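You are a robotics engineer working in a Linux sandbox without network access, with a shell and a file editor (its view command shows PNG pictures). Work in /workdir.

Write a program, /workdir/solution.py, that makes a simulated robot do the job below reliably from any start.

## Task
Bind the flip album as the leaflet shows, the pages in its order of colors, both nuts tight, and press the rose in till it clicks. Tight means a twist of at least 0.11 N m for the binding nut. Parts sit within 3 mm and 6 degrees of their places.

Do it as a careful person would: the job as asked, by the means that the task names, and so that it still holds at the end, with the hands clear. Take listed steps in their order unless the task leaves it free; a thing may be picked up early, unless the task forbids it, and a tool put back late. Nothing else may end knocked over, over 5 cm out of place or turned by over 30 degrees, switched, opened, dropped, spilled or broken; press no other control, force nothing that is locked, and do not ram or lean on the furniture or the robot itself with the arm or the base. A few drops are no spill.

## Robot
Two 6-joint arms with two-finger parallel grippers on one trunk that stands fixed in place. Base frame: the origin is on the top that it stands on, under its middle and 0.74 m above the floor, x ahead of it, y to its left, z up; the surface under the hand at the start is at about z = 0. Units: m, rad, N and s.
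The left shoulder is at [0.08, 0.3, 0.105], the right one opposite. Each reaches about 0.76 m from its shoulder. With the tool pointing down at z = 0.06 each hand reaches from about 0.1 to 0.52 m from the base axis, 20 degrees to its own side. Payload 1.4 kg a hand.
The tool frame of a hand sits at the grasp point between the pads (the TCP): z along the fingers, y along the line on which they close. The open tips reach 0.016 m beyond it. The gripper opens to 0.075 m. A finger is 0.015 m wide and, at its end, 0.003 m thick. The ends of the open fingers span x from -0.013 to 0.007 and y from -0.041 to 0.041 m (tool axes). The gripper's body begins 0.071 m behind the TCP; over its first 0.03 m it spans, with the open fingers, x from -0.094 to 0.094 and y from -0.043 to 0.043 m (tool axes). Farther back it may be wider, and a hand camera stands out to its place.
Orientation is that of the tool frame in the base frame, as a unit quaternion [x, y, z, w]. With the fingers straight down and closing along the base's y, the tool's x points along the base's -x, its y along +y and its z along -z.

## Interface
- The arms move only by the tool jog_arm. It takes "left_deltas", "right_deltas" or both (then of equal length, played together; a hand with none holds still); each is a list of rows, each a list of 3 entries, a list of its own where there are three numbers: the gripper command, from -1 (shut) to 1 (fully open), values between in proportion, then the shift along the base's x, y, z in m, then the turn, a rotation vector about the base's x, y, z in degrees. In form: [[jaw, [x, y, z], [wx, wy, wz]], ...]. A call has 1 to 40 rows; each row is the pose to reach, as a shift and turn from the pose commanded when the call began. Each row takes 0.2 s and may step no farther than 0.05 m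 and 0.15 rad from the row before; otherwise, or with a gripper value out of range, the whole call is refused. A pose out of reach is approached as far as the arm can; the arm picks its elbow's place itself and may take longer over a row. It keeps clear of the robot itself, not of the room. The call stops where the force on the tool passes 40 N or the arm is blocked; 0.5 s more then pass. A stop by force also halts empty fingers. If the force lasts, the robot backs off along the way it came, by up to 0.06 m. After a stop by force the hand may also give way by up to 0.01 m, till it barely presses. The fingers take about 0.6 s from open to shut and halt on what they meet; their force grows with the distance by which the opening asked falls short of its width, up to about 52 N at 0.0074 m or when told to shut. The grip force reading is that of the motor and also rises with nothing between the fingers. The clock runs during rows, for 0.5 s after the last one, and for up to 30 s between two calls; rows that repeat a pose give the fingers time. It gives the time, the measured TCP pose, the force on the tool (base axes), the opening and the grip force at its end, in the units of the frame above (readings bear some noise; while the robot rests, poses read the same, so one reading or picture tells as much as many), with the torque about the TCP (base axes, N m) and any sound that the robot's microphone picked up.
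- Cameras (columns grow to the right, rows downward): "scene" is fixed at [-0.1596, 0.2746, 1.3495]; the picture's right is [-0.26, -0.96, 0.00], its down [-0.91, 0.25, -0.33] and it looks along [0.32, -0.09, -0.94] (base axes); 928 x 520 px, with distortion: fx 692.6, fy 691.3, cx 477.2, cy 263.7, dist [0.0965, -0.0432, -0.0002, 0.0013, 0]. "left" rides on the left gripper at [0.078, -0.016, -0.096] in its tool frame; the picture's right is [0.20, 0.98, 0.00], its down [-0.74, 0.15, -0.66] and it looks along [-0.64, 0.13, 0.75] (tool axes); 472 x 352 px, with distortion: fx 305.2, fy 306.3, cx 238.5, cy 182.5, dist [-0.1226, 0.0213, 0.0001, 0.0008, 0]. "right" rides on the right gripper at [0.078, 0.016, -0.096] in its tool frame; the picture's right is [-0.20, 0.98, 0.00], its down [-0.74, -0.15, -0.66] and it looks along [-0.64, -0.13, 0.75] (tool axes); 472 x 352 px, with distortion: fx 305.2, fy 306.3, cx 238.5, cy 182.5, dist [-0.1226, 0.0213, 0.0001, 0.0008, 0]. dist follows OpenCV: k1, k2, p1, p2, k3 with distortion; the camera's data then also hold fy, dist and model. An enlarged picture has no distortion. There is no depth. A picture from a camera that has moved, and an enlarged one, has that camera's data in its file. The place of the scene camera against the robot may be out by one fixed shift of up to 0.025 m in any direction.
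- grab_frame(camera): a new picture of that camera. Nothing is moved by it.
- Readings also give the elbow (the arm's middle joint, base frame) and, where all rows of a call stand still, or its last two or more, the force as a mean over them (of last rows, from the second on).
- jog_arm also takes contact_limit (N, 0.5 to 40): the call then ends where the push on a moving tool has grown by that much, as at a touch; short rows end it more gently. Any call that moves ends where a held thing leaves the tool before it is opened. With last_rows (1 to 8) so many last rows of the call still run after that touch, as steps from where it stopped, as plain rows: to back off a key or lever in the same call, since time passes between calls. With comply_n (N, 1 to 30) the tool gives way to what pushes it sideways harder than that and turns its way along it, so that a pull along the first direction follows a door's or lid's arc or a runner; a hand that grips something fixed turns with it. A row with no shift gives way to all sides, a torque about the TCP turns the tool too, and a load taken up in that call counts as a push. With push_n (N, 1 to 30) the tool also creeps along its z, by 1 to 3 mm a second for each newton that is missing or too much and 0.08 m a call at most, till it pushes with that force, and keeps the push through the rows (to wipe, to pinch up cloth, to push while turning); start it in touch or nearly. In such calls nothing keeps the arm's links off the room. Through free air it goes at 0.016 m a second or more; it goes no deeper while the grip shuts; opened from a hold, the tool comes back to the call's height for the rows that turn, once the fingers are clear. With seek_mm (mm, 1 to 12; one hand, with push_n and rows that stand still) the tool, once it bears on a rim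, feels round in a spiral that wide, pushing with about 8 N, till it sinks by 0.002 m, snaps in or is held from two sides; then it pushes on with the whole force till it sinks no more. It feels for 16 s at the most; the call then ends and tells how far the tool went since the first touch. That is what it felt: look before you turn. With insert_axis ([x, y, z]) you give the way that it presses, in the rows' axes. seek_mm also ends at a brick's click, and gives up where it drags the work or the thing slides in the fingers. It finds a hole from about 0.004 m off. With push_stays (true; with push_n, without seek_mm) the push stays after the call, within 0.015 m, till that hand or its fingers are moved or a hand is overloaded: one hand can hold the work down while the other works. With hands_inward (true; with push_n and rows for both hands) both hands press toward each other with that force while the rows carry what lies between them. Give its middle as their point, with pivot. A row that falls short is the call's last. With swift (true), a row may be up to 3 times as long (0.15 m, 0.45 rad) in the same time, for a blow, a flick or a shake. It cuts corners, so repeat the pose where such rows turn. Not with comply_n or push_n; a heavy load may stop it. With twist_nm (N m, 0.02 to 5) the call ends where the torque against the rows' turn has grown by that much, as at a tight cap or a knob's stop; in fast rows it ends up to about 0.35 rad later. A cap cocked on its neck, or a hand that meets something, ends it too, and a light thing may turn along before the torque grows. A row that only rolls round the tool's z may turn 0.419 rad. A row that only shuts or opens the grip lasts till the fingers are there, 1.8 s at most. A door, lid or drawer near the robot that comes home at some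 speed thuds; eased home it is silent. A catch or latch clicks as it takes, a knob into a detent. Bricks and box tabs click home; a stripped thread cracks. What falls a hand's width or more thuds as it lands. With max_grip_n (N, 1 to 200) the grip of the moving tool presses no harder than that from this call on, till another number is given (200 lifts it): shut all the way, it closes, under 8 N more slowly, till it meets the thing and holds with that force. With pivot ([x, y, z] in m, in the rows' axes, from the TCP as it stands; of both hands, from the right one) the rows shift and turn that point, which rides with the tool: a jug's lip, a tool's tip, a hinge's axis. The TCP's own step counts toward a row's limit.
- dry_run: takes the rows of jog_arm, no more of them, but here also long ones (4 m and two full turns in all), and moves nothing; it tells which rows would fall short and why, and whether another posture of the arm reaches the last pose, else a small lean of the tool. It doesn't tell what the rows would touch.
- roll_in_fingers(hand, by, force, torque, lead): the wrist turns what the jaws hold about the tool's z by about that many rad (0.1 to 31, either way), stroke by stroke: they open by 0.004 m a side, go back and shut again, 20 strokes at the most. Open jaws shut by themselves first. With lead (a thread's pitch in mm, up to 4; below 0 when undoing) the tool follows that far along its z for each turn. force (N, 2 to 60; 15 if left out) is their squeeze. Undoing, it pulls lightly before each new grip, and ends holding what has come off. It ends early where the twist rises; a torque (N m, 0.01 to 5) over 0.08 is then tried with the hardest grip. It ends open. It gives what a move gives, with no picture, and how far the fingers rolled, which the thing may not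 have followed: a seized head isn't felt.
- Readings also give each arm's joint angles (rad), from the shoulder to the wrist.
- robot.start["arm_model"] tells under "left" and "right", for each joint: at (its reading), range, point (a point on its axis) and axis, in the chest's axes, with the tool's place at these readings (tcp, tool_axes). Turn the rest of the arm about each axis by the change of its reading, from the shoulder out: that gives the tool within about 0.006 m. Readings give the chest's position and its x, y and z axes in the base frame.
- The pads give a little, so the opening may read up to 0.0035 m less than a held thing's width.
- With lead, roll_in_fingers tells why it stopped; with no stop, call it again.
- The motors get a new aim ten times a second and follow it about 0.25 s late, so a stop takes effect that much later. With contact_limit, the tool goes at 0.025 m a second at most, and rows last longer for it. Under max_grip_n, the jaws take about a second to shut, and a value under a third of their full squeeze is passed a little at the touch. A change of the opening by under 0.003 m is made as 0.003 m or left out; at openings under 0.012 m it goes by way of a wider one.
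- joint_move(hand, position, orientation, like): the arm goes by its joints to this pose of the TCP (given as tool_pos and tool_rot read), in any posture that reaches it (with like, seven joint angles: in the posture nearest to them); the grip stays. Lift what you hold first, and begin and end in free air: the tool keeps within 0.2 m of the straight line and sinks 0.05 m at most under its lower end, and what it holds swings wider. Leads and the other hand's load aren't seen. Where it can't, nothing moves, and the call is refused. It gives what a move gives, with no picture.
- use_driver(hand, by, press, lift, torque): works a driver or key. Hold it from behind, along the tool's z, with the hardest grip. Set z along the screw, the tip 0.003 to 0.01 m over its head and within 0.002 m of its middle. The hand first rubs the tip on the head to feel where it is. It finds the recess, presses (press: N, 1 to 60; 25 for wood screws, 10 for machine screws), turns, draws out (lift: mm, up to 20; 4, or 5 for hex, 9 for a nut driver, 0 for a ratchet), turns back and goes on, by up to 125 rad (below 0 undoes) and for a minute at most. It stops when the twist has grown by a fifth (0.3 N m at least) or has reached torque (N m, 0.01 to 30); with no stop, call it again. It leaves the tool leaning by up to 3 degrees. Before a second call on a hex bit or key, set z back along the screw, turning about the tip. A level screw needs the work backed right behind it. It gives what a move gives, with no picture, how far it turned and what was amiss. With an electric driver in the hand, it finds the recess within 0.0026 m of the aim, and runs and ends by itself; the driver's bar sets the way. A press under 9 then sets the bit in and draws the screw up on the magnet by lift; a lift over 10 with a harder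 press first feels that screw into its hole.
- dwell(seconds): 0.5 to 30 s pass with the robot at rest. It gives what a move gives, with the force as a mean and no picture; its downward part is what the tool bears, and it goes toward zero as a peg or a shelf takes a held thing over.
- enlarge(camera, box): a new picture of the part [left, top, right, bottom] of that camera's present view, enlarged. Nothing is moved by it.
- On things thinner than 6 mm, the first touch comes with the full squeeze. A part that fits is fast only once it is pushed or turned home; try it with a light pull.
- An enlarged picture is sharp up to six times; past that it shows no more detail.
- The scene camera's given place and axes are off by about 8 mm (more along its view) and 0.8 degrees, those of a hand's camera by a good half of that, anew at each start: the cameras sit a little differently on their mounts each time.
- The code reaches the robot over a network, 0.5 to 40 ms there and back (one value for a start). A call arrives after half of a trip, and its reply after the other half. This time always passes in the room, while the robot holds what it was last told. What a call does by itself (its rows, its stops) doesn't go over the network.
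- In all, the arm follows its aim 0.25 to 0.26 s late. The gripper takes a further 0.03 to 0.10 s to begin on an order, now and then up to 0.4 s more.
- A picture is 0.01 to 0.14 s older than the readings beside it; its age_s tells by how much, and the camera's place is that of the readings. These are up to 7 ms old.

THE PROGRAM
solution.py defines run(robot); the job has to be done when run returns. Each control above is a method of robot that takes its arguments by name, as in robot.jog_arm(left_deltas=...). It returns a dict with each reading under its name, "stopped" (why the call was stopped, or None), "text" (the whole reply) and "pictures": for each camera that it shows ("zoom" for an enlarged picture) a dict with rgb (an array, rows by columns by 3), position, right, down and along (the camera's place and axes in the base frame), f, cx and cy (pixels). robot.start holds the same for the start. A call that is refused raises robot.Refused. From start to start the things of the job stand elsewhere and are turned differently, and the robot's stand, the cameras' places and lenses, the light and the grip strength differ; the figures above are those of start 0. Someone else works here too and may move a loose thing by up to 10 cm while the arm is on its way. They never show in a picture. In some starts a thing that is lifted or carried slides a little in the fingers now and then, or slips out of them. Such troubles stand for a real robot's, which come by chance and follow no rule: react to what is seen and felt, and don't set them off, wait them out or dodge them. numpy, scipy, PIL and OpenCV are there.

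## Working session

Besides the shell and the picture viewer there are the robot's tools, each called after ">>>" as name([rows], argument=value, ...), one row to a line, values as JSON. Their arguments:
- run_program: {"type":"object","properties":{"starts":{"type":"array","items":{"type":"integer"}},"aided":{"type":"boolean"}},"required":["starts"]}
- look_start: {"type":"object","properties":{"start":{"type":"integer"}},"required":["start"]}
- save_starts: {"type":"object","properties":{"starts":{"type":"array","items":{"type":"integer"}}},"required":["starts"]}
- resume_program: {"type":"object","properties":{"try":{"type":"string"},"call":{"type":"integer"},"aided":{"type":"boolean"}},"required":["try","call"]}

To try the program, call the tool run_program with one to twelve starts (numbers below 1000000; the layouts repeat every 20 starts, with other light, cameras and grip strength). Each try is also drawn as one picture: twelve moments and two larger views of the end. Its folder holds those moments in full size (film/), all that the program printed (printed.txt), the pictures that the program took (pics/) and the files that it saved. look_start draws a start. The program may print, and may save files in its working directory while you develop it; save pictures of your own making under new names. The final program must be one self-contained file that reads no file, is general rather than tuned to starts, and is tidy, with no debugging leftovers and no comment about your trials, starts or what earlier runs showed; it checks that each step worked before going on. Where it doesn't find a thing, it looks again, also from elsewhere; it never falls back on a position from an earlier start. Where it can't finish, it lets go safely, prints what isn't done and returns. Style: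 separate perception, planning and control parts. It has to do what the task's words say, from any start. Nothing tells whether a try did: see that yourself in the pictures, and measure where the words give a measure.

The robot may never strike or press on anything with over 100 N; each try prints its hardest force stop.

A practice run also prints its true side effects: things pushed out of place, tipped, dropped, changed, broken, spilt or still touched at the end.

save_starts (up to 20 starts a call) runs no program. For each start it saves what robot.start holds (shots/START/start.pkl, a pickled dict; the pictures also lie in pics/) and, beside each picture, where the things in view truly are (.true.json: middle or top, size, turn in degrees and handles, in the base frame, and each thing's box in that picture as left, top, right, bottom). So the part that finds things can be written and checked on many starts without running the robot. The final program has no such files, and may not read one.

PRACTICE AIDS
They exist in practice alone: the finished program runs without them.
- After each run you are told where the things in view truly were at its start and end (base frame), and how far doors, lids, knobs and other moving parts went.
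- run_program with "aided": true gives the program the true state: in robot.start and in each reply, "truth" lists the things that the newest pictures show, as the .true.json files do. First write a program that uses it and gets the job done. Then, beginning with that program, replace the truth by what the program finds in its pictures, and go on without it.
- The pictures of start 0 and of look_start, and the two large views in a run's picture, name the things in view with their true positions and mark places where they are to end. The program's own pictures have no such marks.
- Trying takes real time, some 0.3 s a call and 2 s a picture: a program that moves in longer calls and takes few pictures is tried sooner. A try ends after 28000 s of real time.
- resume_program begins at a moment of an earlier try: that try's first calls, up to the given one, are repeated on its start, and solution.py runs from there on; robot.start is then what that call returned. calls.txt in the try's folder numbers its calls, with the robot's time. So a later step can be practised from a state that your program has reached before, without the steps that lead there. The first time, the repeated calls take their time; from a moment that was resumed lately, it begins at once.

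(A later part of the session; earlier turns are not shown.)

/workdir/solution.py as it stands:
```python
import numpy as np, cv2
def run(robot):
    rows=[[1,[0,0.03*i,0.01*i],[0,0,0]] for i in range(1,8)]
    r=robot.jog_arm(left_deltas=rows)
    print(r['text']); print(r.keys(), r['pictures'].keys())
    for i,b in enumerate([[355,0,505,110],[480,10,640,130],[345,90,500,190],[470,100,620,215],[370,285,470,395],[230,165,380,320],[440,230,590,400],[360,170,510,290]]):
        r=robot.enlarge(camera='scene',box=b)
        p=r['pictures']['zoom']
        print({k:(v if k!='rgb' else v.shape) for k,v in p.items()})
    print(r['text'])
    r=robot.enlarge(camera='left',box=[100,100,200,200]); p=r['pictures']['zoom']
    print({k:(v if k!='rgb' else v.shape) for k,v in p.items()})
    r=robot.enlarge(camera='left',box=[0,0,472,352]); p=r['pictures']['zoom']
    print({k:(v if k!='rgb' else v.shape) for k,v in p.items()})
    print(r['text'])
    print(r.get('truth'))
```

View /workdir/v/a.png

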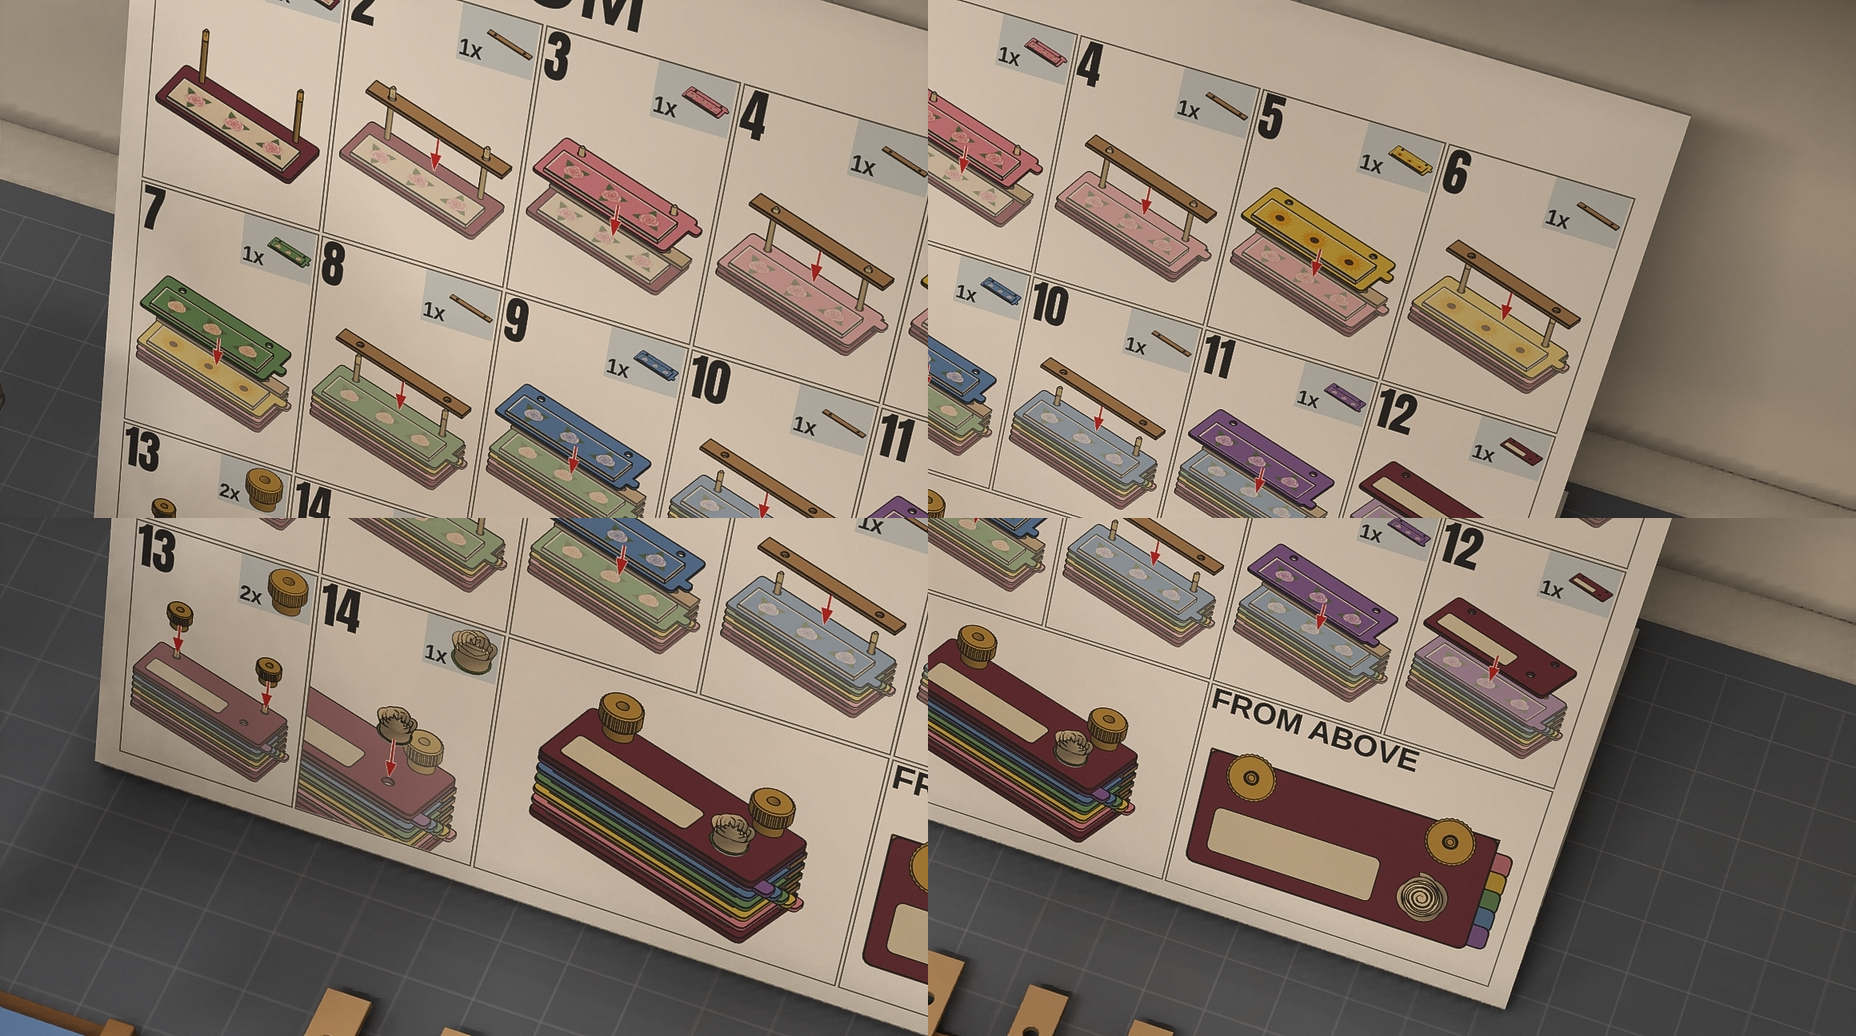

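View /workdir/v/b.png

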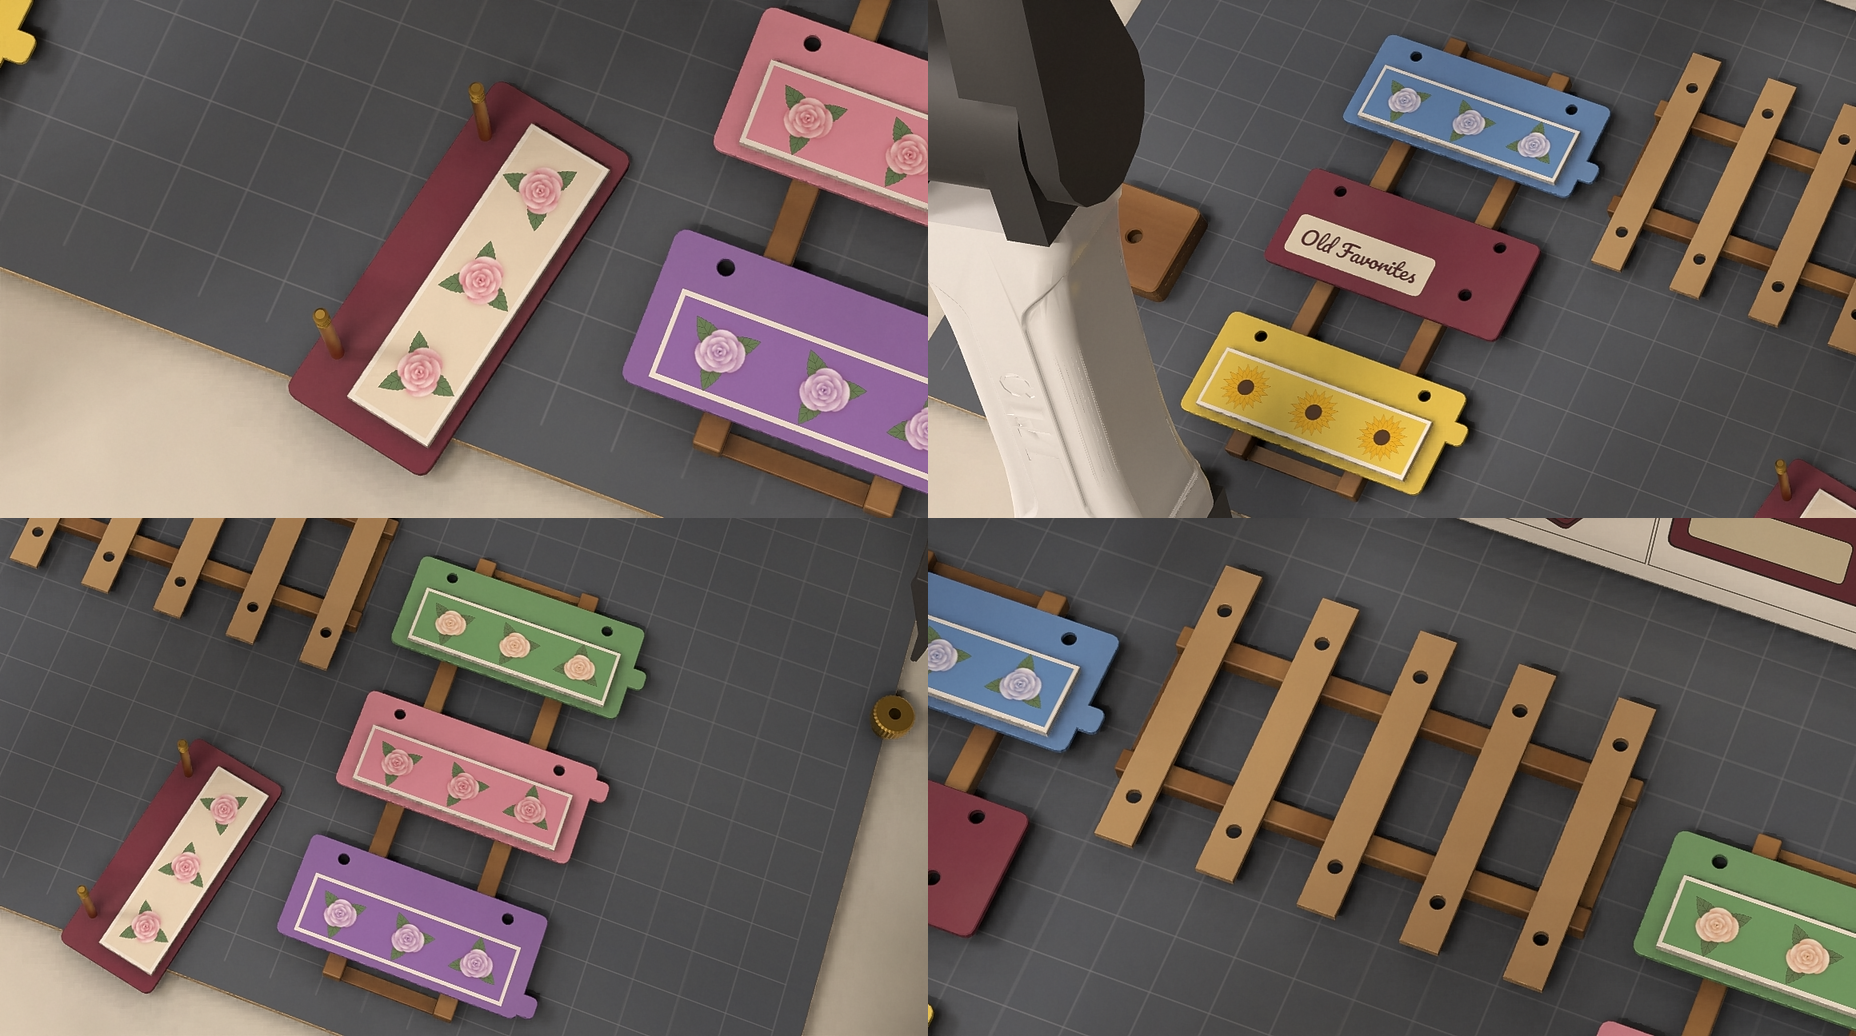

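```bash
cd /workdir; pip list 2>/dev/null | head -40; mkdir -p dev; cat > dev/kin0.py <<'E'
import numpy as np, cv2, pickle
from scipy.spatial.transform import Rotation as Rot
def rotv(v): return cv2.Rodrigues(np.asarray(v,float))[0]
def logr(R): return Rot.from_matrix(R).as_rotvec()
def pose(R,p):
    T=np.eye(4);T[:3,:3]=R;T[:3,3]=p;return T
def inv(T): return pose(T[:3,:3].T,-T[:3,:3].T@T[:3,3])
def ortho(R):
    u,_,vt=np.linalg.svd(R);return u@vt
class Kin:
    IDX=[0,1,3,4,5,6]
    def __init__(s,start,side):
        m=start['arm_model'][side];c=np.array(start['chest position'])
        s.q0=np.array(m['at'])[s.IDX];s.lim=np.array(m['range'])[s.IDX]
        s.pt=np.array(m['point'])[s.IDX]+c;a=np.array(m['axis'])[s.IDX];s.ax=a/np.linalg.norm(a,axis=1)[:,None]
        s.T0=pose(ortho(np.array(m['tool_axes']).T),np.array(m['tcp'])+c)
    def chain(s,q):
        T=np.eye(4);P=[];A=[]
        for i in range(6):
            P.append(T[:3,:3]@s.pt[i]+T[:3,3]);A.append(T[:3,:3]@s.ax[i])
            R=rotv(s.ax[i]*(q[i]-s.q0[i]));T=T@pose(R,s.pt[i]-R@s.pt[i])
        return T@s.T0,np.array(P),np.array(A)
    def fk(s,q): return s.chain(q)[0]
    def jac(s,q):
        T,P,A=s.chain(q);return T,np.vstack([np.cross(A,T[:3,3]-P).T,A.T])
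    def ik(s,G,q=None):
        q=s.q0.copy() if q is None else np.array(q,float)
        for it in range(60):
            T,J=s.jac(q);e=np.r_[G[:3,3]-T[:3,3],logr(G[:3,:3]@T[:3,:3].T)]
            if np.linalg.norm(e)<1e-6: return q
            d=np.linalg.solve(J.T@J+1e-6*np.eye(6),J.T@e);q+=d*min(1,0.4/np.abs(d).max())
        return None
    def margin(s,q): return -9 if q is None else np.minimum(q-s.lim[:,0],s.lim[:,1]-q).min()
DOWN=np.diag([-1.,1,-1])
def tool(p,head=0,pitch=0,lean=0):
    return pose(rotv([0,0,np.radians(head)])@rotv([0,-np.radians(pitch),0])@rotv([np.radians(lean),0,0])@DOWN,p)
E
python3 - <<'E'
import sys; sys.path.insert(0,'dev')
from kin0 import *
d=pickle.load(open('shots/0/start.pkl','rb'))
K=Kin(d,'left')
for pitch in (0,10,20,30):
  print('pitch',pitch)
  for z in (0.02,0.05,0.08,0.11,0.14,0.17,0.2,0.25):
    ok=[r for r in np.arange(0.04,0.7,0.01) if K.margin(K.ik(tool([0.06+r,0.3,z],0,pitch)))>0.04]
    print('  z',z,(round(min(ok),2),round(max(ok),2)) if ok else None)
E
```

```text
pitch 0
  z 0.02 (np.float64(0.04), np.float64(0.46))
  z 0.05 (np.float64(0.04), np.float64(0.44))
  z 0.08 (np.float64(0.04), np.float64(0.42))
  z 0.11 (np.float64(0.06), np.float64(0.39))
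  z 0.14 (np.float64(0.11), np.float64(0.34))
  z 0.17 (np.float64(0.22), np.float64(0.23))
  z 0.2 None
  z 0.25 None
pitch 10
  z 0.02 (np.float64(0.04), np.float64(0.5))
  z 0.05 (np.float64(0.04), np.float64(0.49))
  z 0.08 (np.float64(0.04), np.float64(0.48))
  z 0.11 (np.float64(0.06), np.float64(0.46))
  z 0.14 (np.float64(0.08), np.float64(0.43))
  z 0.17 (np.float64(0.12), np.float64(0.39))
  z 0.2 (np.float64(0.19), np.float64(0.32))
  z 0.25 None
pitch 20
  z 0.02 (np.float64(0.04), np.float64(0.55))
  z 0.05 (np.float64(0.04), np.float64(0.54))
  z 0.08 (np.float64(0.04), np.float64(0.52))
  z 0.11 (np.float64(0.05), np.float64(0.51))
  z 0.14 (np.float64(0.07), np.float64(0.49))
  z 0.17 (np.float64(0.09), np.float64(0.47))
  z 0.2 (np.float64(0.13), np.float64(0.43))
  z 0.25 (np.float64(0.25), np.float64(0.31))
pitch 30
  z 0.02 (np.float64(0.06), np.float64(0.59))
  z 0.05 (np.float64(0.04), np.float64(0.58))
  z 0.08 (np.float64(0.04), np.float64(0.57))
  z 0.11 (np.float64(0.05), np.float64(0.56))
  z 0.14 (np.float64(0.06), np.float64(0.54))
  z 0.17 (np.float64(0.07), np.float64(0.52))
  z 0.2 (np.float64(0.1), np.float64(0.5))
  z 0.25 (np.float64(0.15), np.float64(0.45))
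```

```bash
cd /workdir; cat > dev/x0.py <<'E'
class A:
    def __init__(s,robot,side):
        s.r=robot;s.side=side;s.last=robot.start;s.C=s.T();s.jaw=1.0;s.K=Kin(robot.start,side)
    def T(s,r=None):
        r=r or s.last
        return pose(Rot.from_quat(r[s.side+'_tool_rot']).as_matrix(),r[s.side+'_tool_pos'])
    def q(s): return np.array(s.last[s.side+'_joint angles'])[Kin.IDX]
    def rows(s,Ts,jaw=None,**kw):
        if jaw is not None: s.jaw=jaw
        rows=[[float(s.jaw),(T[:3,3]-s.C[:3,3]).tolist(),np.degrees(logr(T[:3,:3]@s.C[:3,:3].T)).tolist()] for T in Ts]
        s.last=s.r.jog_arm(**{s.side+'_deltas':rows},**kw);s.C=Ts[-1].copy()
        if s.last['stopped']: print('STOP',s.last['stopped'])
        for k in s.last:
            if 'reach' in k: print(k,s.last[k])
        return s.last
    def go(s,G,jaw=None,step=0.03,hold=0,**kw):
        dp=G[:3,3]-s.C[:3,3];w=logr(G[:3,:3]@s.C[:3,:3].T)
        n=int(max(1,np.ceil(np.linalg.norm(dp)/step),np.ceil(np.linalg.norm(w)/0.13)))
        Ts=[pose(rotv(w*i/n)@s.C[:3,:3],s.C[:3,3]+dp*i/n) for i in range(1,n+1)]+[G]*hold
        return s.rows(Ts,jaw,**kw)
    def err(s):
        T=s.T();return np.r_[(T[:3,3]-s.C[:3,3])*1e3,np.degrees(logr(T[:3,:3]@s.C[:3,:3].T))].round(2)
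    def rep(s,tag=''):
        print(tag,'err',s.err(),'q',s.q(),'F',s.last[s.side+'_wrist_force'],'t',s.last['time'])
def shift(T,d): T=T.copy();T[:3,3]+=d;return T
np.set_printoptions(suppress=True,linewidth=200)
E
cat > dev/e1.py <<'E'
def run(robot):
    L=A(robot,'left')
    L.go(tool([0.3,0.22,0.12]));L.rep('a')
    L.go(tool([0.28,0.19,0.10],-90));L.rep('b')
    r=robot.grab_frame(camera='left'); print(r['text'])
    print(robot.dwell(seconds=2)['left_tool_pos'],L.last['left_tool_pos'])
    B=L.C.copy()
    for ax in range(3):
        for d in [1,2,3,4,6,8,7,6,5,4,2,0,-4,0]:
            e=np.zeros(3);e[ax]=d*1e-3
            L.go(shift(B,e));T=L.T();print(ax,d,((T[:3,3]-B[:3,3])*1e3).round(1),L.err()[3:],L.q(),L.last['left_wrist_force'])
    for t in range(6):
        rng=np.random.default_rng(t)
        L.go(shift(B,rng.normal(size=3)*0.01))
        L.go(B);L.rep('plain')
        q=L.K.ik(B,L.q())
        Ts=[L.K.fk(q+a*np.array([1,1,-1,1,1,1])*np.array([.02,.02,.02,.04,.04,.04])) for a in [1,-.85,.7,-.6,.5,-.4,.3,-.22,.15,-.1,.05,0]]
        L.rows(Ts);L.rep('dith')
E
cat dev/kin0.py dev/x0.py dev/e1.py > solution.py
```

```text
(no output)
```

>>> run_program(starts=[1], aided=true)

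```text
start 1: the program ran to its end; ended at 64 s after 64 calls; force stops 0; side effects: none; picture: runs/004_start1/film.png
truly, at the start (base frame, m): back cover middle [0.273, 0.188, 0.033], turned -81.0 degrees; spacer strip middle [0.435, 0.249, 0.017], turned -1.0 degrees; album page middle [0.335, -0.024, 0.019], turned -91.0 degrees; spacer strip middle [0.434, 0.206, 0.017], turned -1.0 degrees; album page middle [0.256, 0.347, 0.019], turned -91.0 degrees; spacer strip middle [0.433, 0.163, 0.017], turned -1.0 degrees; album page middle [0.421, -0.026, 0.019], turned -91.0 degrees; spacer strip middle [0.433, 0.12, 0.017], turned -1.0 degrees; album page middle [0.428, 0.344, 0.019], turned -91.0 degrees; spacer strip middle [0.432, 0.077, 0.017], turned -1.0 degrees; album page middle [0.249, -0.023, 0.017], turned -91.0 degrees; front cover middle [0.342, 0.35, 0.017], turned -91.0 degrees; binding nut middle [0.368, -0.17, 0.015], turned 46.0 degrees; binding nut middle [0.204, -0.192, 0.015], turned -62.0 degrees; paper rose middle [0.387, 0.513, 0.016], turned -135.0 degrees; page rest middle [0.342, 0.35, 0.011], turned -91.0 degrees
truly, at the end (base frame, m): back cover middle [0.273, 0.188, 0.033], turned -81.0 degrees; spacer strip middle [0.435, 0.249, 0.017], turned -1.0 degrees; album page middle [0.335, -0.024, 0.019], turned -91.0 degrees; spacer strip middle [0.434, 0.206, 0.017], turned -1.0 degrees; album page middle [0.256, 0.347, 0.019], turned -91.0 degrees; spacer strip middle [0.433, 0.163, 0.017], turned -1.0 degrees; album page middle [0.421, -0.026, 0.019], turned -91.0 degrees; spacer strip middle [0.433, 0.12, 0.017], turned -1.0 degrees; album page middle [0.428, 0.344, 0.019], turned -91.0 degrees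; spacer strip middle [0.432, 0.077, 0.017], turned -1.0 degrees; album page middle [0.249, -0.023, 0.017], turned -91.0 degrees; front cover middle [0.342, 0.35, 0.017], turned -91.0 degrees; binding nut middle [0.368, -0.17, 0.015], turned 46.0 degrees; binding nut middle [0.204, -0.192, 0.015], turned -62.0 degrees; paper rose middle [0.387, 0.513, 0.016], turned -135.0 degrees; spacer rest middle [0.433, 0.163, 0.011], turned -91.0 degrees
1.227  1.566 -0.96 ] [0.6, 0.6, -2.1]
2 6 [-2.2 -0.3  0.7] [ 0.24  0.89 -0.16] [ 0.613 -0.002  1.923  1.234  1.566 -0.958] [0.5, -0.2, -1.9]
2 8 [-1.6  0.   2.7] [0.16 0.81 0.16] [ 0.611 -0.002  1.915  1.241  1.566 -0.96 ] [-1.9, 0.0, -2.7]
2 7 [-1.7 -0.6  3. ] [ 0.16  0.81 -0.  ] [ 0.613 -0.002  1.915  1.241  1.566 -0.958] [-0.1, 0.1, -1.8]
2 6 [-1.4 -0.3  3. ] [ 0.08  0.73 -0.  ] [ 0.611 -0.002  1.915  1.239  1.566 -0.96 ] [0.6, -1.1, -0.3]
2 5 [-1.4 -0.3  3. ] [ 0.08  0.73 -0.  ] [ 0.611 -0.002  1.915  1.239  1.566 -0.96 ] [0.2, 0.7, -0.4]
2 4 [-1.2 -0.2  3. ] [0.08 0.73 0.08] [ 0.611 -0.002  1.915  1.239  1.566 -0.96 ] [0.2, -1.6, -0.1]
2 2 [ 0.  -1.   2.8] [-0.08  0.41  0.16] [ 0.611 -0.002  1.916  1.232  1.566 -0.96 ] [3.7, -2.6, 1.6]
2 0 [-0.3 -0.8  0.5] [-0.08  0.57 -0.  ] [ 0.611 -0.002  1.923  1.225  1.566 -0.96 ] [1.1, -2.2, 1.8]
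2 -4 [-0.3 -0.5 -2.7] [-0.08  0.41  0.16] [ 0.611 -0.002  1.937  1.211  1.566 -0.96 ] [2.3, -2.0, 0.4]
2 0 [-0.6 -0.4 -2.5] [-0.08  0.41  0.16] [ 0.611 -0.002  1.937  1.213  1.566 -0.96 ] [1.6, -1.8, -0.6]
plain err [ 0.3  -1.5   0.8  -0.16  0.32 -0.  ] q [ 0.611 -0.002  1.923  1.222  1.566 -0.96 ] F [2.3, -2.0, 1.5] t 38.5
dith err [ 1.   -0.4   0.    0.   -0.16 -0.08] q [ 0.611 -0.003  1.93   1.216  1.573 -0.962] F [-0.2, -0.3, -0.6] t 41.5
plain err [ 0.4   1.3   0.5   0.16  0.16 -0.16] q [ 0.607 -0.005  1.93   1.222  1.573 -0.965] F [1.7, 0.9, 0.0] t 42.9
dith err [ 0.3   0.2  -0.9   0.08  0.24  0.16] q [ 0.609 -0.003  1.932  1.216  1.571 -0.96 ] F [0.3, -0.3, 0.1] t 45.8
plain err [ 1.4  -1.1  -2.5   0.08  0.24  0.16] q [ 0.611  0.003  1.932  1.21   1.571 -0.956] F [0.7, -1.6, -0.6] t 47.2
dith err [-0.6   0.3  -1.2   0.16  0.32 -0.16] q [ 0.611 -0.005  1.934  1.218  1.571 -0.96 ] F [-1.6, 1.2, -1.6] t 50.1
plain err [ 0.8  -0.6  -0.7   0.24  0.41 -0.  ] q [ 0.611  0.003  1.925  1.22   1.571 -0.96 ] F [3.0, -3.4, 1.1] t 52.0
dith err [ 0.3   0.2  -0.4   0.    0.16 -0.08] q [ 0.609 -0.003  1.93   1.218  1.569 -0.963] F [0.9, -0.1, 0.2] t 54.9
plain err [-0.5  -2.4   3.7  -0.49 -0.65 -0.  ] q [ 0.618 -0.019  1.927  1.218  1.569 -0.953] F [0.4, -0.8, 1.4] t 56.3
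dith err [-0.3   0.2  -0.8   0.16  0.16 -0.16] q [ 0.613 -0.005  1.934  1.216  1.573 -0.96 ] F [-1.2, -0.1, -1.1] t 59.2
plain err [-0.7  -1.2  -1.    0.24  0.08 -0.08] q [ 0.616 -0.005  1.934  1.215  1.573 -0.956] F [-2.6, 1.0, -1.3] t 60.6
dith err [-0.2  -0.1  -0.9   0.24  0.24 -0.08] q [ 0.611 -0.003  1.932  1.218  1.571 -0.96 ] F [-1.3, 1.1, -2.0] t 63.5
```

```bash
cd /workdir; d=$(ls -d runs/* | tail -1); cat $d/printed.txt | cut -c1-220; ls $d/pics
```

```text
a err [ 1.3  -0.2  -2.   -0.23  0.46 -0.11] q [0.272 0.099 1.751 1.299 1.566 0.271] F [5.1, -0.8, 2.1] t 1.6
b err [-0.1   0.1  -0.6   0.08  0.73  0.49] q [ 0.606  0.003  1.925  1.225  1.566 -0.956] F [1.6, -0.1, 1.1] t 4.7
taken
[0.2797, 0.1901, 0.0993] [0.2799, 0.1901, 0.0994]
0 1 [-0.2  0.1 -0.7] [0.08 0.73 0.4 ] [ 0.606  0.003  1.925  1.225  1.566 -0.956] [0.4, -0.8, 0.6]
0 2 [ 0.1  0.3 -0.7] [0.16 0.81 0.32] [ 0.606  0.005  1.925  1.225  1.566 -0.96 ] [0.1, -0.8, -0.1]
0 3 [ 0.3  0.5 -0.8] [0.16 0.81 0.16] [ 0.604  0.005  1.923  1.225  1.566 -0.962] [-0.1, 0.0, -0.1]
0 4 [ 0.5  0.6 -0.9] [0.16 0.81 0.16] [ 0.604  0.005  1.923  1.225  1.566 -0.963] [-1.8, 1.5, -0.4]
0 6 [ 1.6  0.6 -1.3] [0.08 0.73 0.08] [ 0.602  0.007  1.923  1.222  1.566 -0.969] [-1.9, 1.3, -1.4]
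0 8 [ 3.6  0.1 -1.2] [ 0.    0.65 -0.16] [ 0.6    0.012  1.918  1.222  1.566 -0.972] [-2.2, 1.7, -1.6]
0 7 [ 3.6  0.1 -1.1] [ 0.    0.65 -0.  ] [ 0.6    0.012  1.918  1.222  1.566 -0.972] [-3.2, 0.6, -1.0]
0 6 [ 3.6  0.  -1.1] [ 0.    0.65 -0.16] [ 0.6    0.012  1.918  1.222  1.566 -0.972] [-2.0, 0.2, -1.5]
0 5 [ 3.3 -0.3 -1. ] [ 0.    0.65 -0.16] [ 0.602  0.012  1.918  1.222  1.566 -0.972] [-1.1, 0.5, -0.5]
0 4 [ 3.4 -0.1 -1. ] [ 0.    0.65 -0.16] [ 0.6    0.01   1.918  1.222  1.566 -0.972] [0.1, -0.8, -0.1]
0 2 [ 2.8 -0.8 -0.5] [ 0.    0.65 -0.16] [ 0.604  0.01   1.918  1.222  1.566 -0.972] [2.9, -1.8, 1.0]
0 0 [ 1.  -0.7 -1.3] [ 0.08  0.73 -0.08] [ 0.607  0.007  1.923  1.222  1.566 -0.965] [3.5, -0.3, 0.4]
0 -4 [-2.3 -0.3 -0.5] [ 0.    0.65 -0.08] [ 0.614 -0.007  1.934  1.222  1.566 -0.96 ] [4.2, -1.5, 0.9]
0 0 [-1.7  0.1 -0.7] [ 0.    0.49 -0.  ] [ 0.611 -0.005  1.934  1.22   1.566 -0.96 ] [-2.0, 0.8, -0.6]
1 1 [-1.7  0.3 -0.6] [0.   0.49 0.08] [ 0.609 -0.005  1.934  1.222  1.566 -0.96 ] [0.4, -0.9, 0.1]
1 2 [-1.6  0.4 -0.6] [0.   0.49 0.08] [ 0.609 -0.005  1.934  1.222  1.566 -0.96 ] [-0.3, -0.5, 0.0]
1 3 [-1.   0.9 -0.6] [ 0.    0.49 -0.16] [ 0.607 -0.005  1.934  1.222  1.566 -0.965] [0.3, -1.6, -0.2]
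1 4 [-0.5  1.7 -0.7] [ 0.    0.49 -0.  ] [ 0.604 -0.007  1.934  1.222  1.566 -0.969] [1.0, -1.4, 0.1]
1 6 [-0.1  3.3 -1.3] [ 0.    0.65 -0.  ] [ 0.599 -0.007  1.937  1.22   1.566 -0.974] [1.8, -1.2, 1.5]
1 8 [ 0.1  4.3 -0.9] [ 0.    0.49 -0.16] [ 0.593 -0.009  1.937  1.222  1.566 -0.979] [1.6, -3.2, 0.7]
1 7 [ 0.1  4.3 -0.9] [ 0.    0.49 -0.16] [ 0.593 -0.009  1.937  1.222  1.566 -0.979] [1.8, -2.2, 1.1]
1 6 [ 0.  4. -1.] [ 0.    0.49 -0.16] [ 0.593 -0.009  1.937  1.22   1.566 -0.977] [1.7, -0.4, 0.3]
1 5 [-0.1  3.8 -0.9] [ 0.    0.49 -0.16] [ 0.595 -0.009  1.937  1.22   1.566 -0.977] [-0.2, 0.4, 0.4]
1 4 [-0.3  3.4 -0.9] [ 0.    0.49 -0.16] [ 0.597 -0.009  1.937  1.22   1.566 -0.977] [-0.6, 0.5, -0.6]
1 2 [-0.3  3.  -0.8] [ 0.    0.49 -0.32] [ 0.599 -0.009  1.937  1.22   1.566 -0.976] [0.0, 0.9, -0.1]
1 0 [-1.2  2.4 -0.8] [ 0.    0.49 -0.16] [ 0.602 -0.009  1.937  1.22   1.566 -0.97 ] [-1.3, 1.8, -1.6]
1 -4 [-0.9 -1.9 -0.8] [ 0.    0.49 -0.16] [ 0.616  0.     1.929  1.22   1.566 -0.956] [-2.1, 3.6, -1.5]
1 0 [-0.2 -0.8 -0.8] [-0.08  0.57  0.08] [ 0.611  0.     1.929  1.22   1.566 -0.96 ] [1.1, -1.7, 1.1]
2 1 [-0.7 -1.  -0.6] [ 0.    0.49 -0.  ] [ 0.613  0.     1.927  1.222  1.566 -0.958] [-0.2, 0.3, -1.1]
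2 2 [-0.5 -0.9 -0.6] [ 0.    0.49 -0.  ] [ 0.611  0.     1.929  1.222  1.566 -0.958] [0.5, -0.1, -0.4]
2 3 [-0.7 -0.4 -0.4] [ 0.08  0.57 -0.  ] [ 0.611  0.     1.927  1.223  1.566 -0.96 ] [-2.0, 0.3, -1.0]
2 4 [-1.6 -0.2  0. ] [ 0.16  0.81 -0.  ] [ 0.613 -0.002  1.927  1.227  1.566 -0.96 ] [0.6, 0.6, -2.1]
2 6 [-2.2 -0.3  0.7] [ 0.24  0.89 -0.16] [ 0.613 -0.002  1.923  1.234  1.566 -0.958] [0.5, -0.2, -1.9]
2 8 [-1.6  0.   2.7] [0.16 0.81 0.16] [ 0.611 -0.002  1.915  1.241  1.566 -0.96 ] [-1.9, 0.0, -2.7]
2 7 [-1.7 -0.6  3. ] [ 0.16  0.81 -0.  ] [ 0.613 -0.002  1.915  1.241  1.566 -0.958] [-0.1, 0.1, -1.8]
2 6 [-1.4 -0.3  3. ] [ 0.08  0.73 -0.  ] [ 0.611 -0.002  1.915  1.239  1.566 -0.96 ] [0.6, -1.1, -0.3]
2 5 [-1.4 -0.3  3. ] [ 0.08  0.73 -0.  ] [ 0.611 -0.002  1.915  1.239  1.566 -0.96 ] [0.2, 0.7, -0.4]
2 4 [-1.2 -0.2  3. ] [0.08 0.73 0.08] [ 0.611 -0.002  1.915  1.239  1.566 -0.96 ] [0.2, -1.6, -0.1]
2 2 [ 0.  -1.   2.8] [-0.08  0.41  0.16] [ 0.611 -0.002  1.916  1.232  1.566 -0.96 ] [3.7, -2.6, 1.6]
2 0 [-0.3 -0.8  0.5] [-0.08  0.57 -0.  ] [ 0.611 -0.002  1.923  1.225  1.566 -0.96 ] [1.1, -2.2, 1.8]
2 -4 [-0.3 -0.5 -2.7] [-0.08  0.41  0.16] [ 0.611 -0.002  1.937  1.211  1.566 -0.96 ] [2.3, -2.0, 0.4]
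2 0 [-0.6 -0.4 -2.5] [-0.08  0.41  0.16] [ 0.611 -0.002  1.937  1.213  1.566 -0.96 ] [1.6, -1.8, -0.6]
plain err [ 0.3  -1.5   0.8  -0.16  0.32 -0.  ] q [ 0.611 -0.002  1.923  1.222  1.566 -0.96 ] F [2.3, -2.0, 1.5] t 38.5
dith err [ 1.   -0.4   0.    0.   -0.16 -0.08] q [ 0.611 -0.003  1.93   1.216  1.573 -0.962] F [-0.2, -0.3, -0.6] t 41.5
plain err [ 0.4   1.3   0.5   0.16  0.16 -0.16] q [ 0.607 -0.005  1.93   1.222  1.573 -0.965] F [1.7, 0.9, 0.0] t 42.9
dith err [ 0.3   0.2  -0.9   0.08  0.24  0.16] q [ 0.609 -0.003  1.932  1.216  1.571 -0.96 ] F [0.3, -0.3, 0.1] t 45.8
plain err [ 1.4  -1.1  -2.5   0.08  0.24  0.16] q [ 0.611  0.003  1.932  1.21   1.571 -0.956] F [0.7, -1.6, -0.6] t 47.2
dith err [-0.6   0.3  -1.2   0.16  0.32 -0.16] q [ 0.611 -0.005  1.934  1.218  1.571 -0.96 ] F [-1.6, 1.2, -1.6] t 50.1
plain err [ 0.8  -0.6  -0.7   0.24  0.41 -0.  ] q [ 0.611  0.003  1.925  1.22   1.571 -0.96 ] F [3.0, -3.4, 1.1] t 52.0
dith err [ 0.3   0.2  -0.4   0.    0.16 -0.08] q [ 0.609 -0.003  1.93   1.218  1.569 -0.963] F [0.9, -0.1, 0.2] t 54.9
plain err [-0.5  -2.4   3.7  -0.49 -0.65 -0.  ] q [ 0.618 -0.019  1.927  1.218  1.569 -0.953] F [0.4, -0.8, 1.4] t 56.3
dith err [-0.3   0.2  -0.8   0.16  0.16 -0.16] q [ 0.613 -0.005  1.934  1.216  1.573 -0.96 ] F [-1.2, -0.1, -1.1] t 59.2
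plain err [-0.7  -1.2  -1.    0.24  0.08 -0.08] q [ 0.616 -0.005  1.934  1.215  1.573 -0.956] F [-2.6, 1.0, -1.3] t 60.6
dith err [-0.2  -0.1  -0.9   0.24  0.24 -0.08] q [ 0.611 -0.003  1.932  1.218  1.571 -0.96 ] F [-1.3, 1.1, -2.0] t 63.5
000_left.json
000_left.png
000_right.json
000_right.png
000_scene.json
000_scene.png
003_left.json
003_left.png
```

```bash
cd /workdir; cat > dev/e2.py <<'E'
import pickle
def run(robot):
    L=A(robot,'left');R=A(robot,'right')
    out=[]
    def rec(r,cam,tag):
        out.append(dict(tag=tag,pic=r['pictures'][cam],last={k:v for k,v in L.last.items() if k!='pictures'}))
    def dith():
        q=L.K.ik(L.C,L.q())
        L.rows([L.K.fk(q+a*np.array([1,1,-1,1,1,1])*np.array([.02,.02,.02,.04,.04,.04])) for a in [1,-.85,.7,-.6,.5,-.4,.3,-.22,.15,-.1,.05,0]])
    def look(tag): rec(robot.grab_frame(camera='left'),'left',tag)
    def zoom(cam,P,half,tag,pic=None):
        p=pic or robot.start['pictures'][cam]
        d=np.array(P)-p['position'];u=p['cx']+p['f']*(d@p['right'])/(d@p['along']);v=p['cy']+p['f']*(d@p['down'])/(d@p['along'])
        rec(robot.enlarge(camera=cam,box=[int(u-half),int(v-half*.56),int(u+half),int(v+half*.56)]),'zoom',tag)
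    L.go(tool([0.3,0.3,0.13]))
    L.go(tool([0.28,0.19,0.10],-81));dith();look('above')
    for b in ([100,0,340,180],[120,100,360,280]): rec(robot.enlarge(camera='left',box=b),'zoom','z')
    zoom('scene',[0.28,0.19,0.14],75,'fingers')
    L.go(tool([0.28,0.19,0.10],-81),jaw=-1,hold=4);look('shut')
    rec(robot.enlarge(camera='left',box=[160,100,320,220]),'zoom','z')
    zoom('scene',[0.28,0.19,0.14],75,'fingers')
    L.go(tool([0.3,0.3,0.12],0),jaw=1);L.go(tool([0.3,0.4,0.12],-40));
    zoom('scene',[0.3,0.4,0.16],75,'fingers')
    L.go(tool([0.3,0.4,0.12],40));
    zoom('scene',[0.3,0.4,0.16],75,'fingers')
    L.go(tool([0.37,0.51,0.07],0));dith();look('rose')
    rec(robot.enlarge(camera='left',box=[160,40,320,160]),'zoom','z')
    zoom('scene',[0.387,0.513,0.016],75,'rose')
    zoom('scene',[0.273,0.188,0.03],75,'back')
    pickle.dump(out,open('out.pkl','wb'))
E
cat dev/kin0.py dev/x0.py dev/e2.py > solution.py
```

```text
(no output)
```

>>> run_program(starts=[1])

```text
start 1: the program ran to its end; ended at 21 s after 22 calls; force stops 0; side effects: none; picture: runs/005_start1/film.png
truly, at the start (base frame, m): back cover middle [0.273, 0.188, 0.033], turned -81.0 degrees; spacer strip middle [0.435, 0.249, 0.017], turned -1.0 degrees; album page middle [0.335, -0.024, 0.019], turned -91.0 degrees; spacer strip middle [0.434, 0.206, 0.017], turned -1.0 degrees; album page middle [0.256, 0.347, 0.019], turned -91.0 degrees; spacer strip middle [0.433, 0.163, 0.017], turned -1.0 degrees; album page middle [0.421, -0.026, 0.019], turned -91.0 degrees; spacer strip middle [0.433, 0.12, 0.017], turned -1.0 degrees; album page middle [0.428, 0.344, 0.019], turned -91.0 degrees; spacer strip middle [0.432, 0.077, 0.017], turned -1.0 degrees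; album page middle [0.249, -0.023, 0.017], turned -91.0 degrees; front cover middle [0.342, 0.35, 0.017], turned -91.0 degrees; binding nut middle [0.368, -0.17, 0.015], turned 46.0 degrees; binding nut middle [0.204, -0.192, 0.015], turned -62.0 degrees; paper rose middle [0.387, 0.513, 0.016], turned -135.0 degrees; page rest middle [0.342, 0.35, 0.011], turned -91.0 degrees
truly, at the end (base frame, m): back cover middle [0.273, 0.188, 0.033], turned -81.0 degrees; spacer strip middle [0.435, 0.249, 0.017], turned -1.0 degrees; album page middle [0.335, -0.024, 0.019], turned -91.0 degrees; spacer strip middle [0.434, 0.206, 0.017], turned -1.0 degrees; album page middle [0.256, 0.347, 0.019], turned -91.0 degrees; spacer strip middle [0.433, 0.163, 0.017], turned -1.0 degrees; album page middle [0.421, -0.026, 0.019], turned -91.0 degrees; album page middle [0.428, 0.344, 0.019], turned -91.0 degrees; album page middle [0.249, -0.023, 0.017], turned -91.0 degrees; front cover middle [0.342, 0.35, 0.017], turned -91.0 degrees; binding nut middle [0.368, -0.17, 0.015], turned 46.0 degrees; binding nut middle [0.204, -0.192, 0.015], turned -62.0 degrees; paper rose middle [0.387, 0.513, 0.016], turned -135.0 degrees; rose holder middle [0.305, 0.48, 0.013], turned -91.0 degrees; page rest middle [0.342, 0.35, 0.011], turned -91.0 degrees; gingham middle [0.298, 0.714, 0.024], its own corners [[0.328, 0.811, 0.003], [0.226, 0.751, 0.001], [0.268, 0.774, 0.027], [0.417, 0.631, 0.001]], 22% lying open
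```

```bash
cd /workdir; d=$(ls -d runs/* | tail -1); cat $d/printed.txt | cut -c1-220; ls $d $d/pics/*png; cat > dev/mont.py <<'E'
import sys, cv2, numpy as np, os
def mont(files,out,cols=3,w=620,h=None):
    ims=[cv2.imread(f) if isinstance(f,str) else f for f in files]
    ims=[cv2.resize(i,(w,int(w*i.shape[0]/i.shape[1])),interpolation=cv2.INTER_CUBIC if w>i.shape[1] else cv2.INTER_AREA) for i in ims]
    h=max(i.shape[0] for i in ims);rows=(len(ims)+cols-1)//cols
    M=np.zeros((rows*h,cols*w,3),np.uint8)
    for k,i in enumerate(ims):
        if isinstance(files[k],str): cv2.putText(i,os.path.basename(files[k])[:-4],(4,16),0,0.5,(0,255,255),1)
        M[k//cols*h:k//cols*h+i.shape[0],k%cols*w:k%cols*w+w]=i
    cv2.imwrite(out,M)
if __name__=='__main__': mont(sys.argv[4:],sys.argv[1],int(sys.argv[2]),int(sys.argv[3]))
E
python3 dev/mont.py v/a.png 3 620 $(ls $d/pics/*png | tail -n +4)
```

```text
runs/005_start1/pics/000_left.png
runs/005_start1/pics/000_right.png
runs/005_start1/pics/000_scene.png
runs/005_start1/pics/005_left.png
runs/005_start1/pics/006_zoom.png
runs/005_start1/pics/007_zoom.png
runs/005_start1/pics/008_zoom.png
runs/005_start1/pics/010_left.png
runs/005_start1/pics/011_zoom.png
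runs/005_start1/pics/012_zoom.png
runs/005_start1/pics/016_zoom.png
runs/005_start1/pics/018_zoom.png
runs/005_start1/pics/022_left.png
runs/005_start1/pics/023_zoom.png
runs/005_start1/pics/024_zoom.png
runs/005_start1/pics/025_zoom.png

runs/005_start1:
calls.txt
film
film.png
out.pkl
pics
printed.txt
solution.py
```

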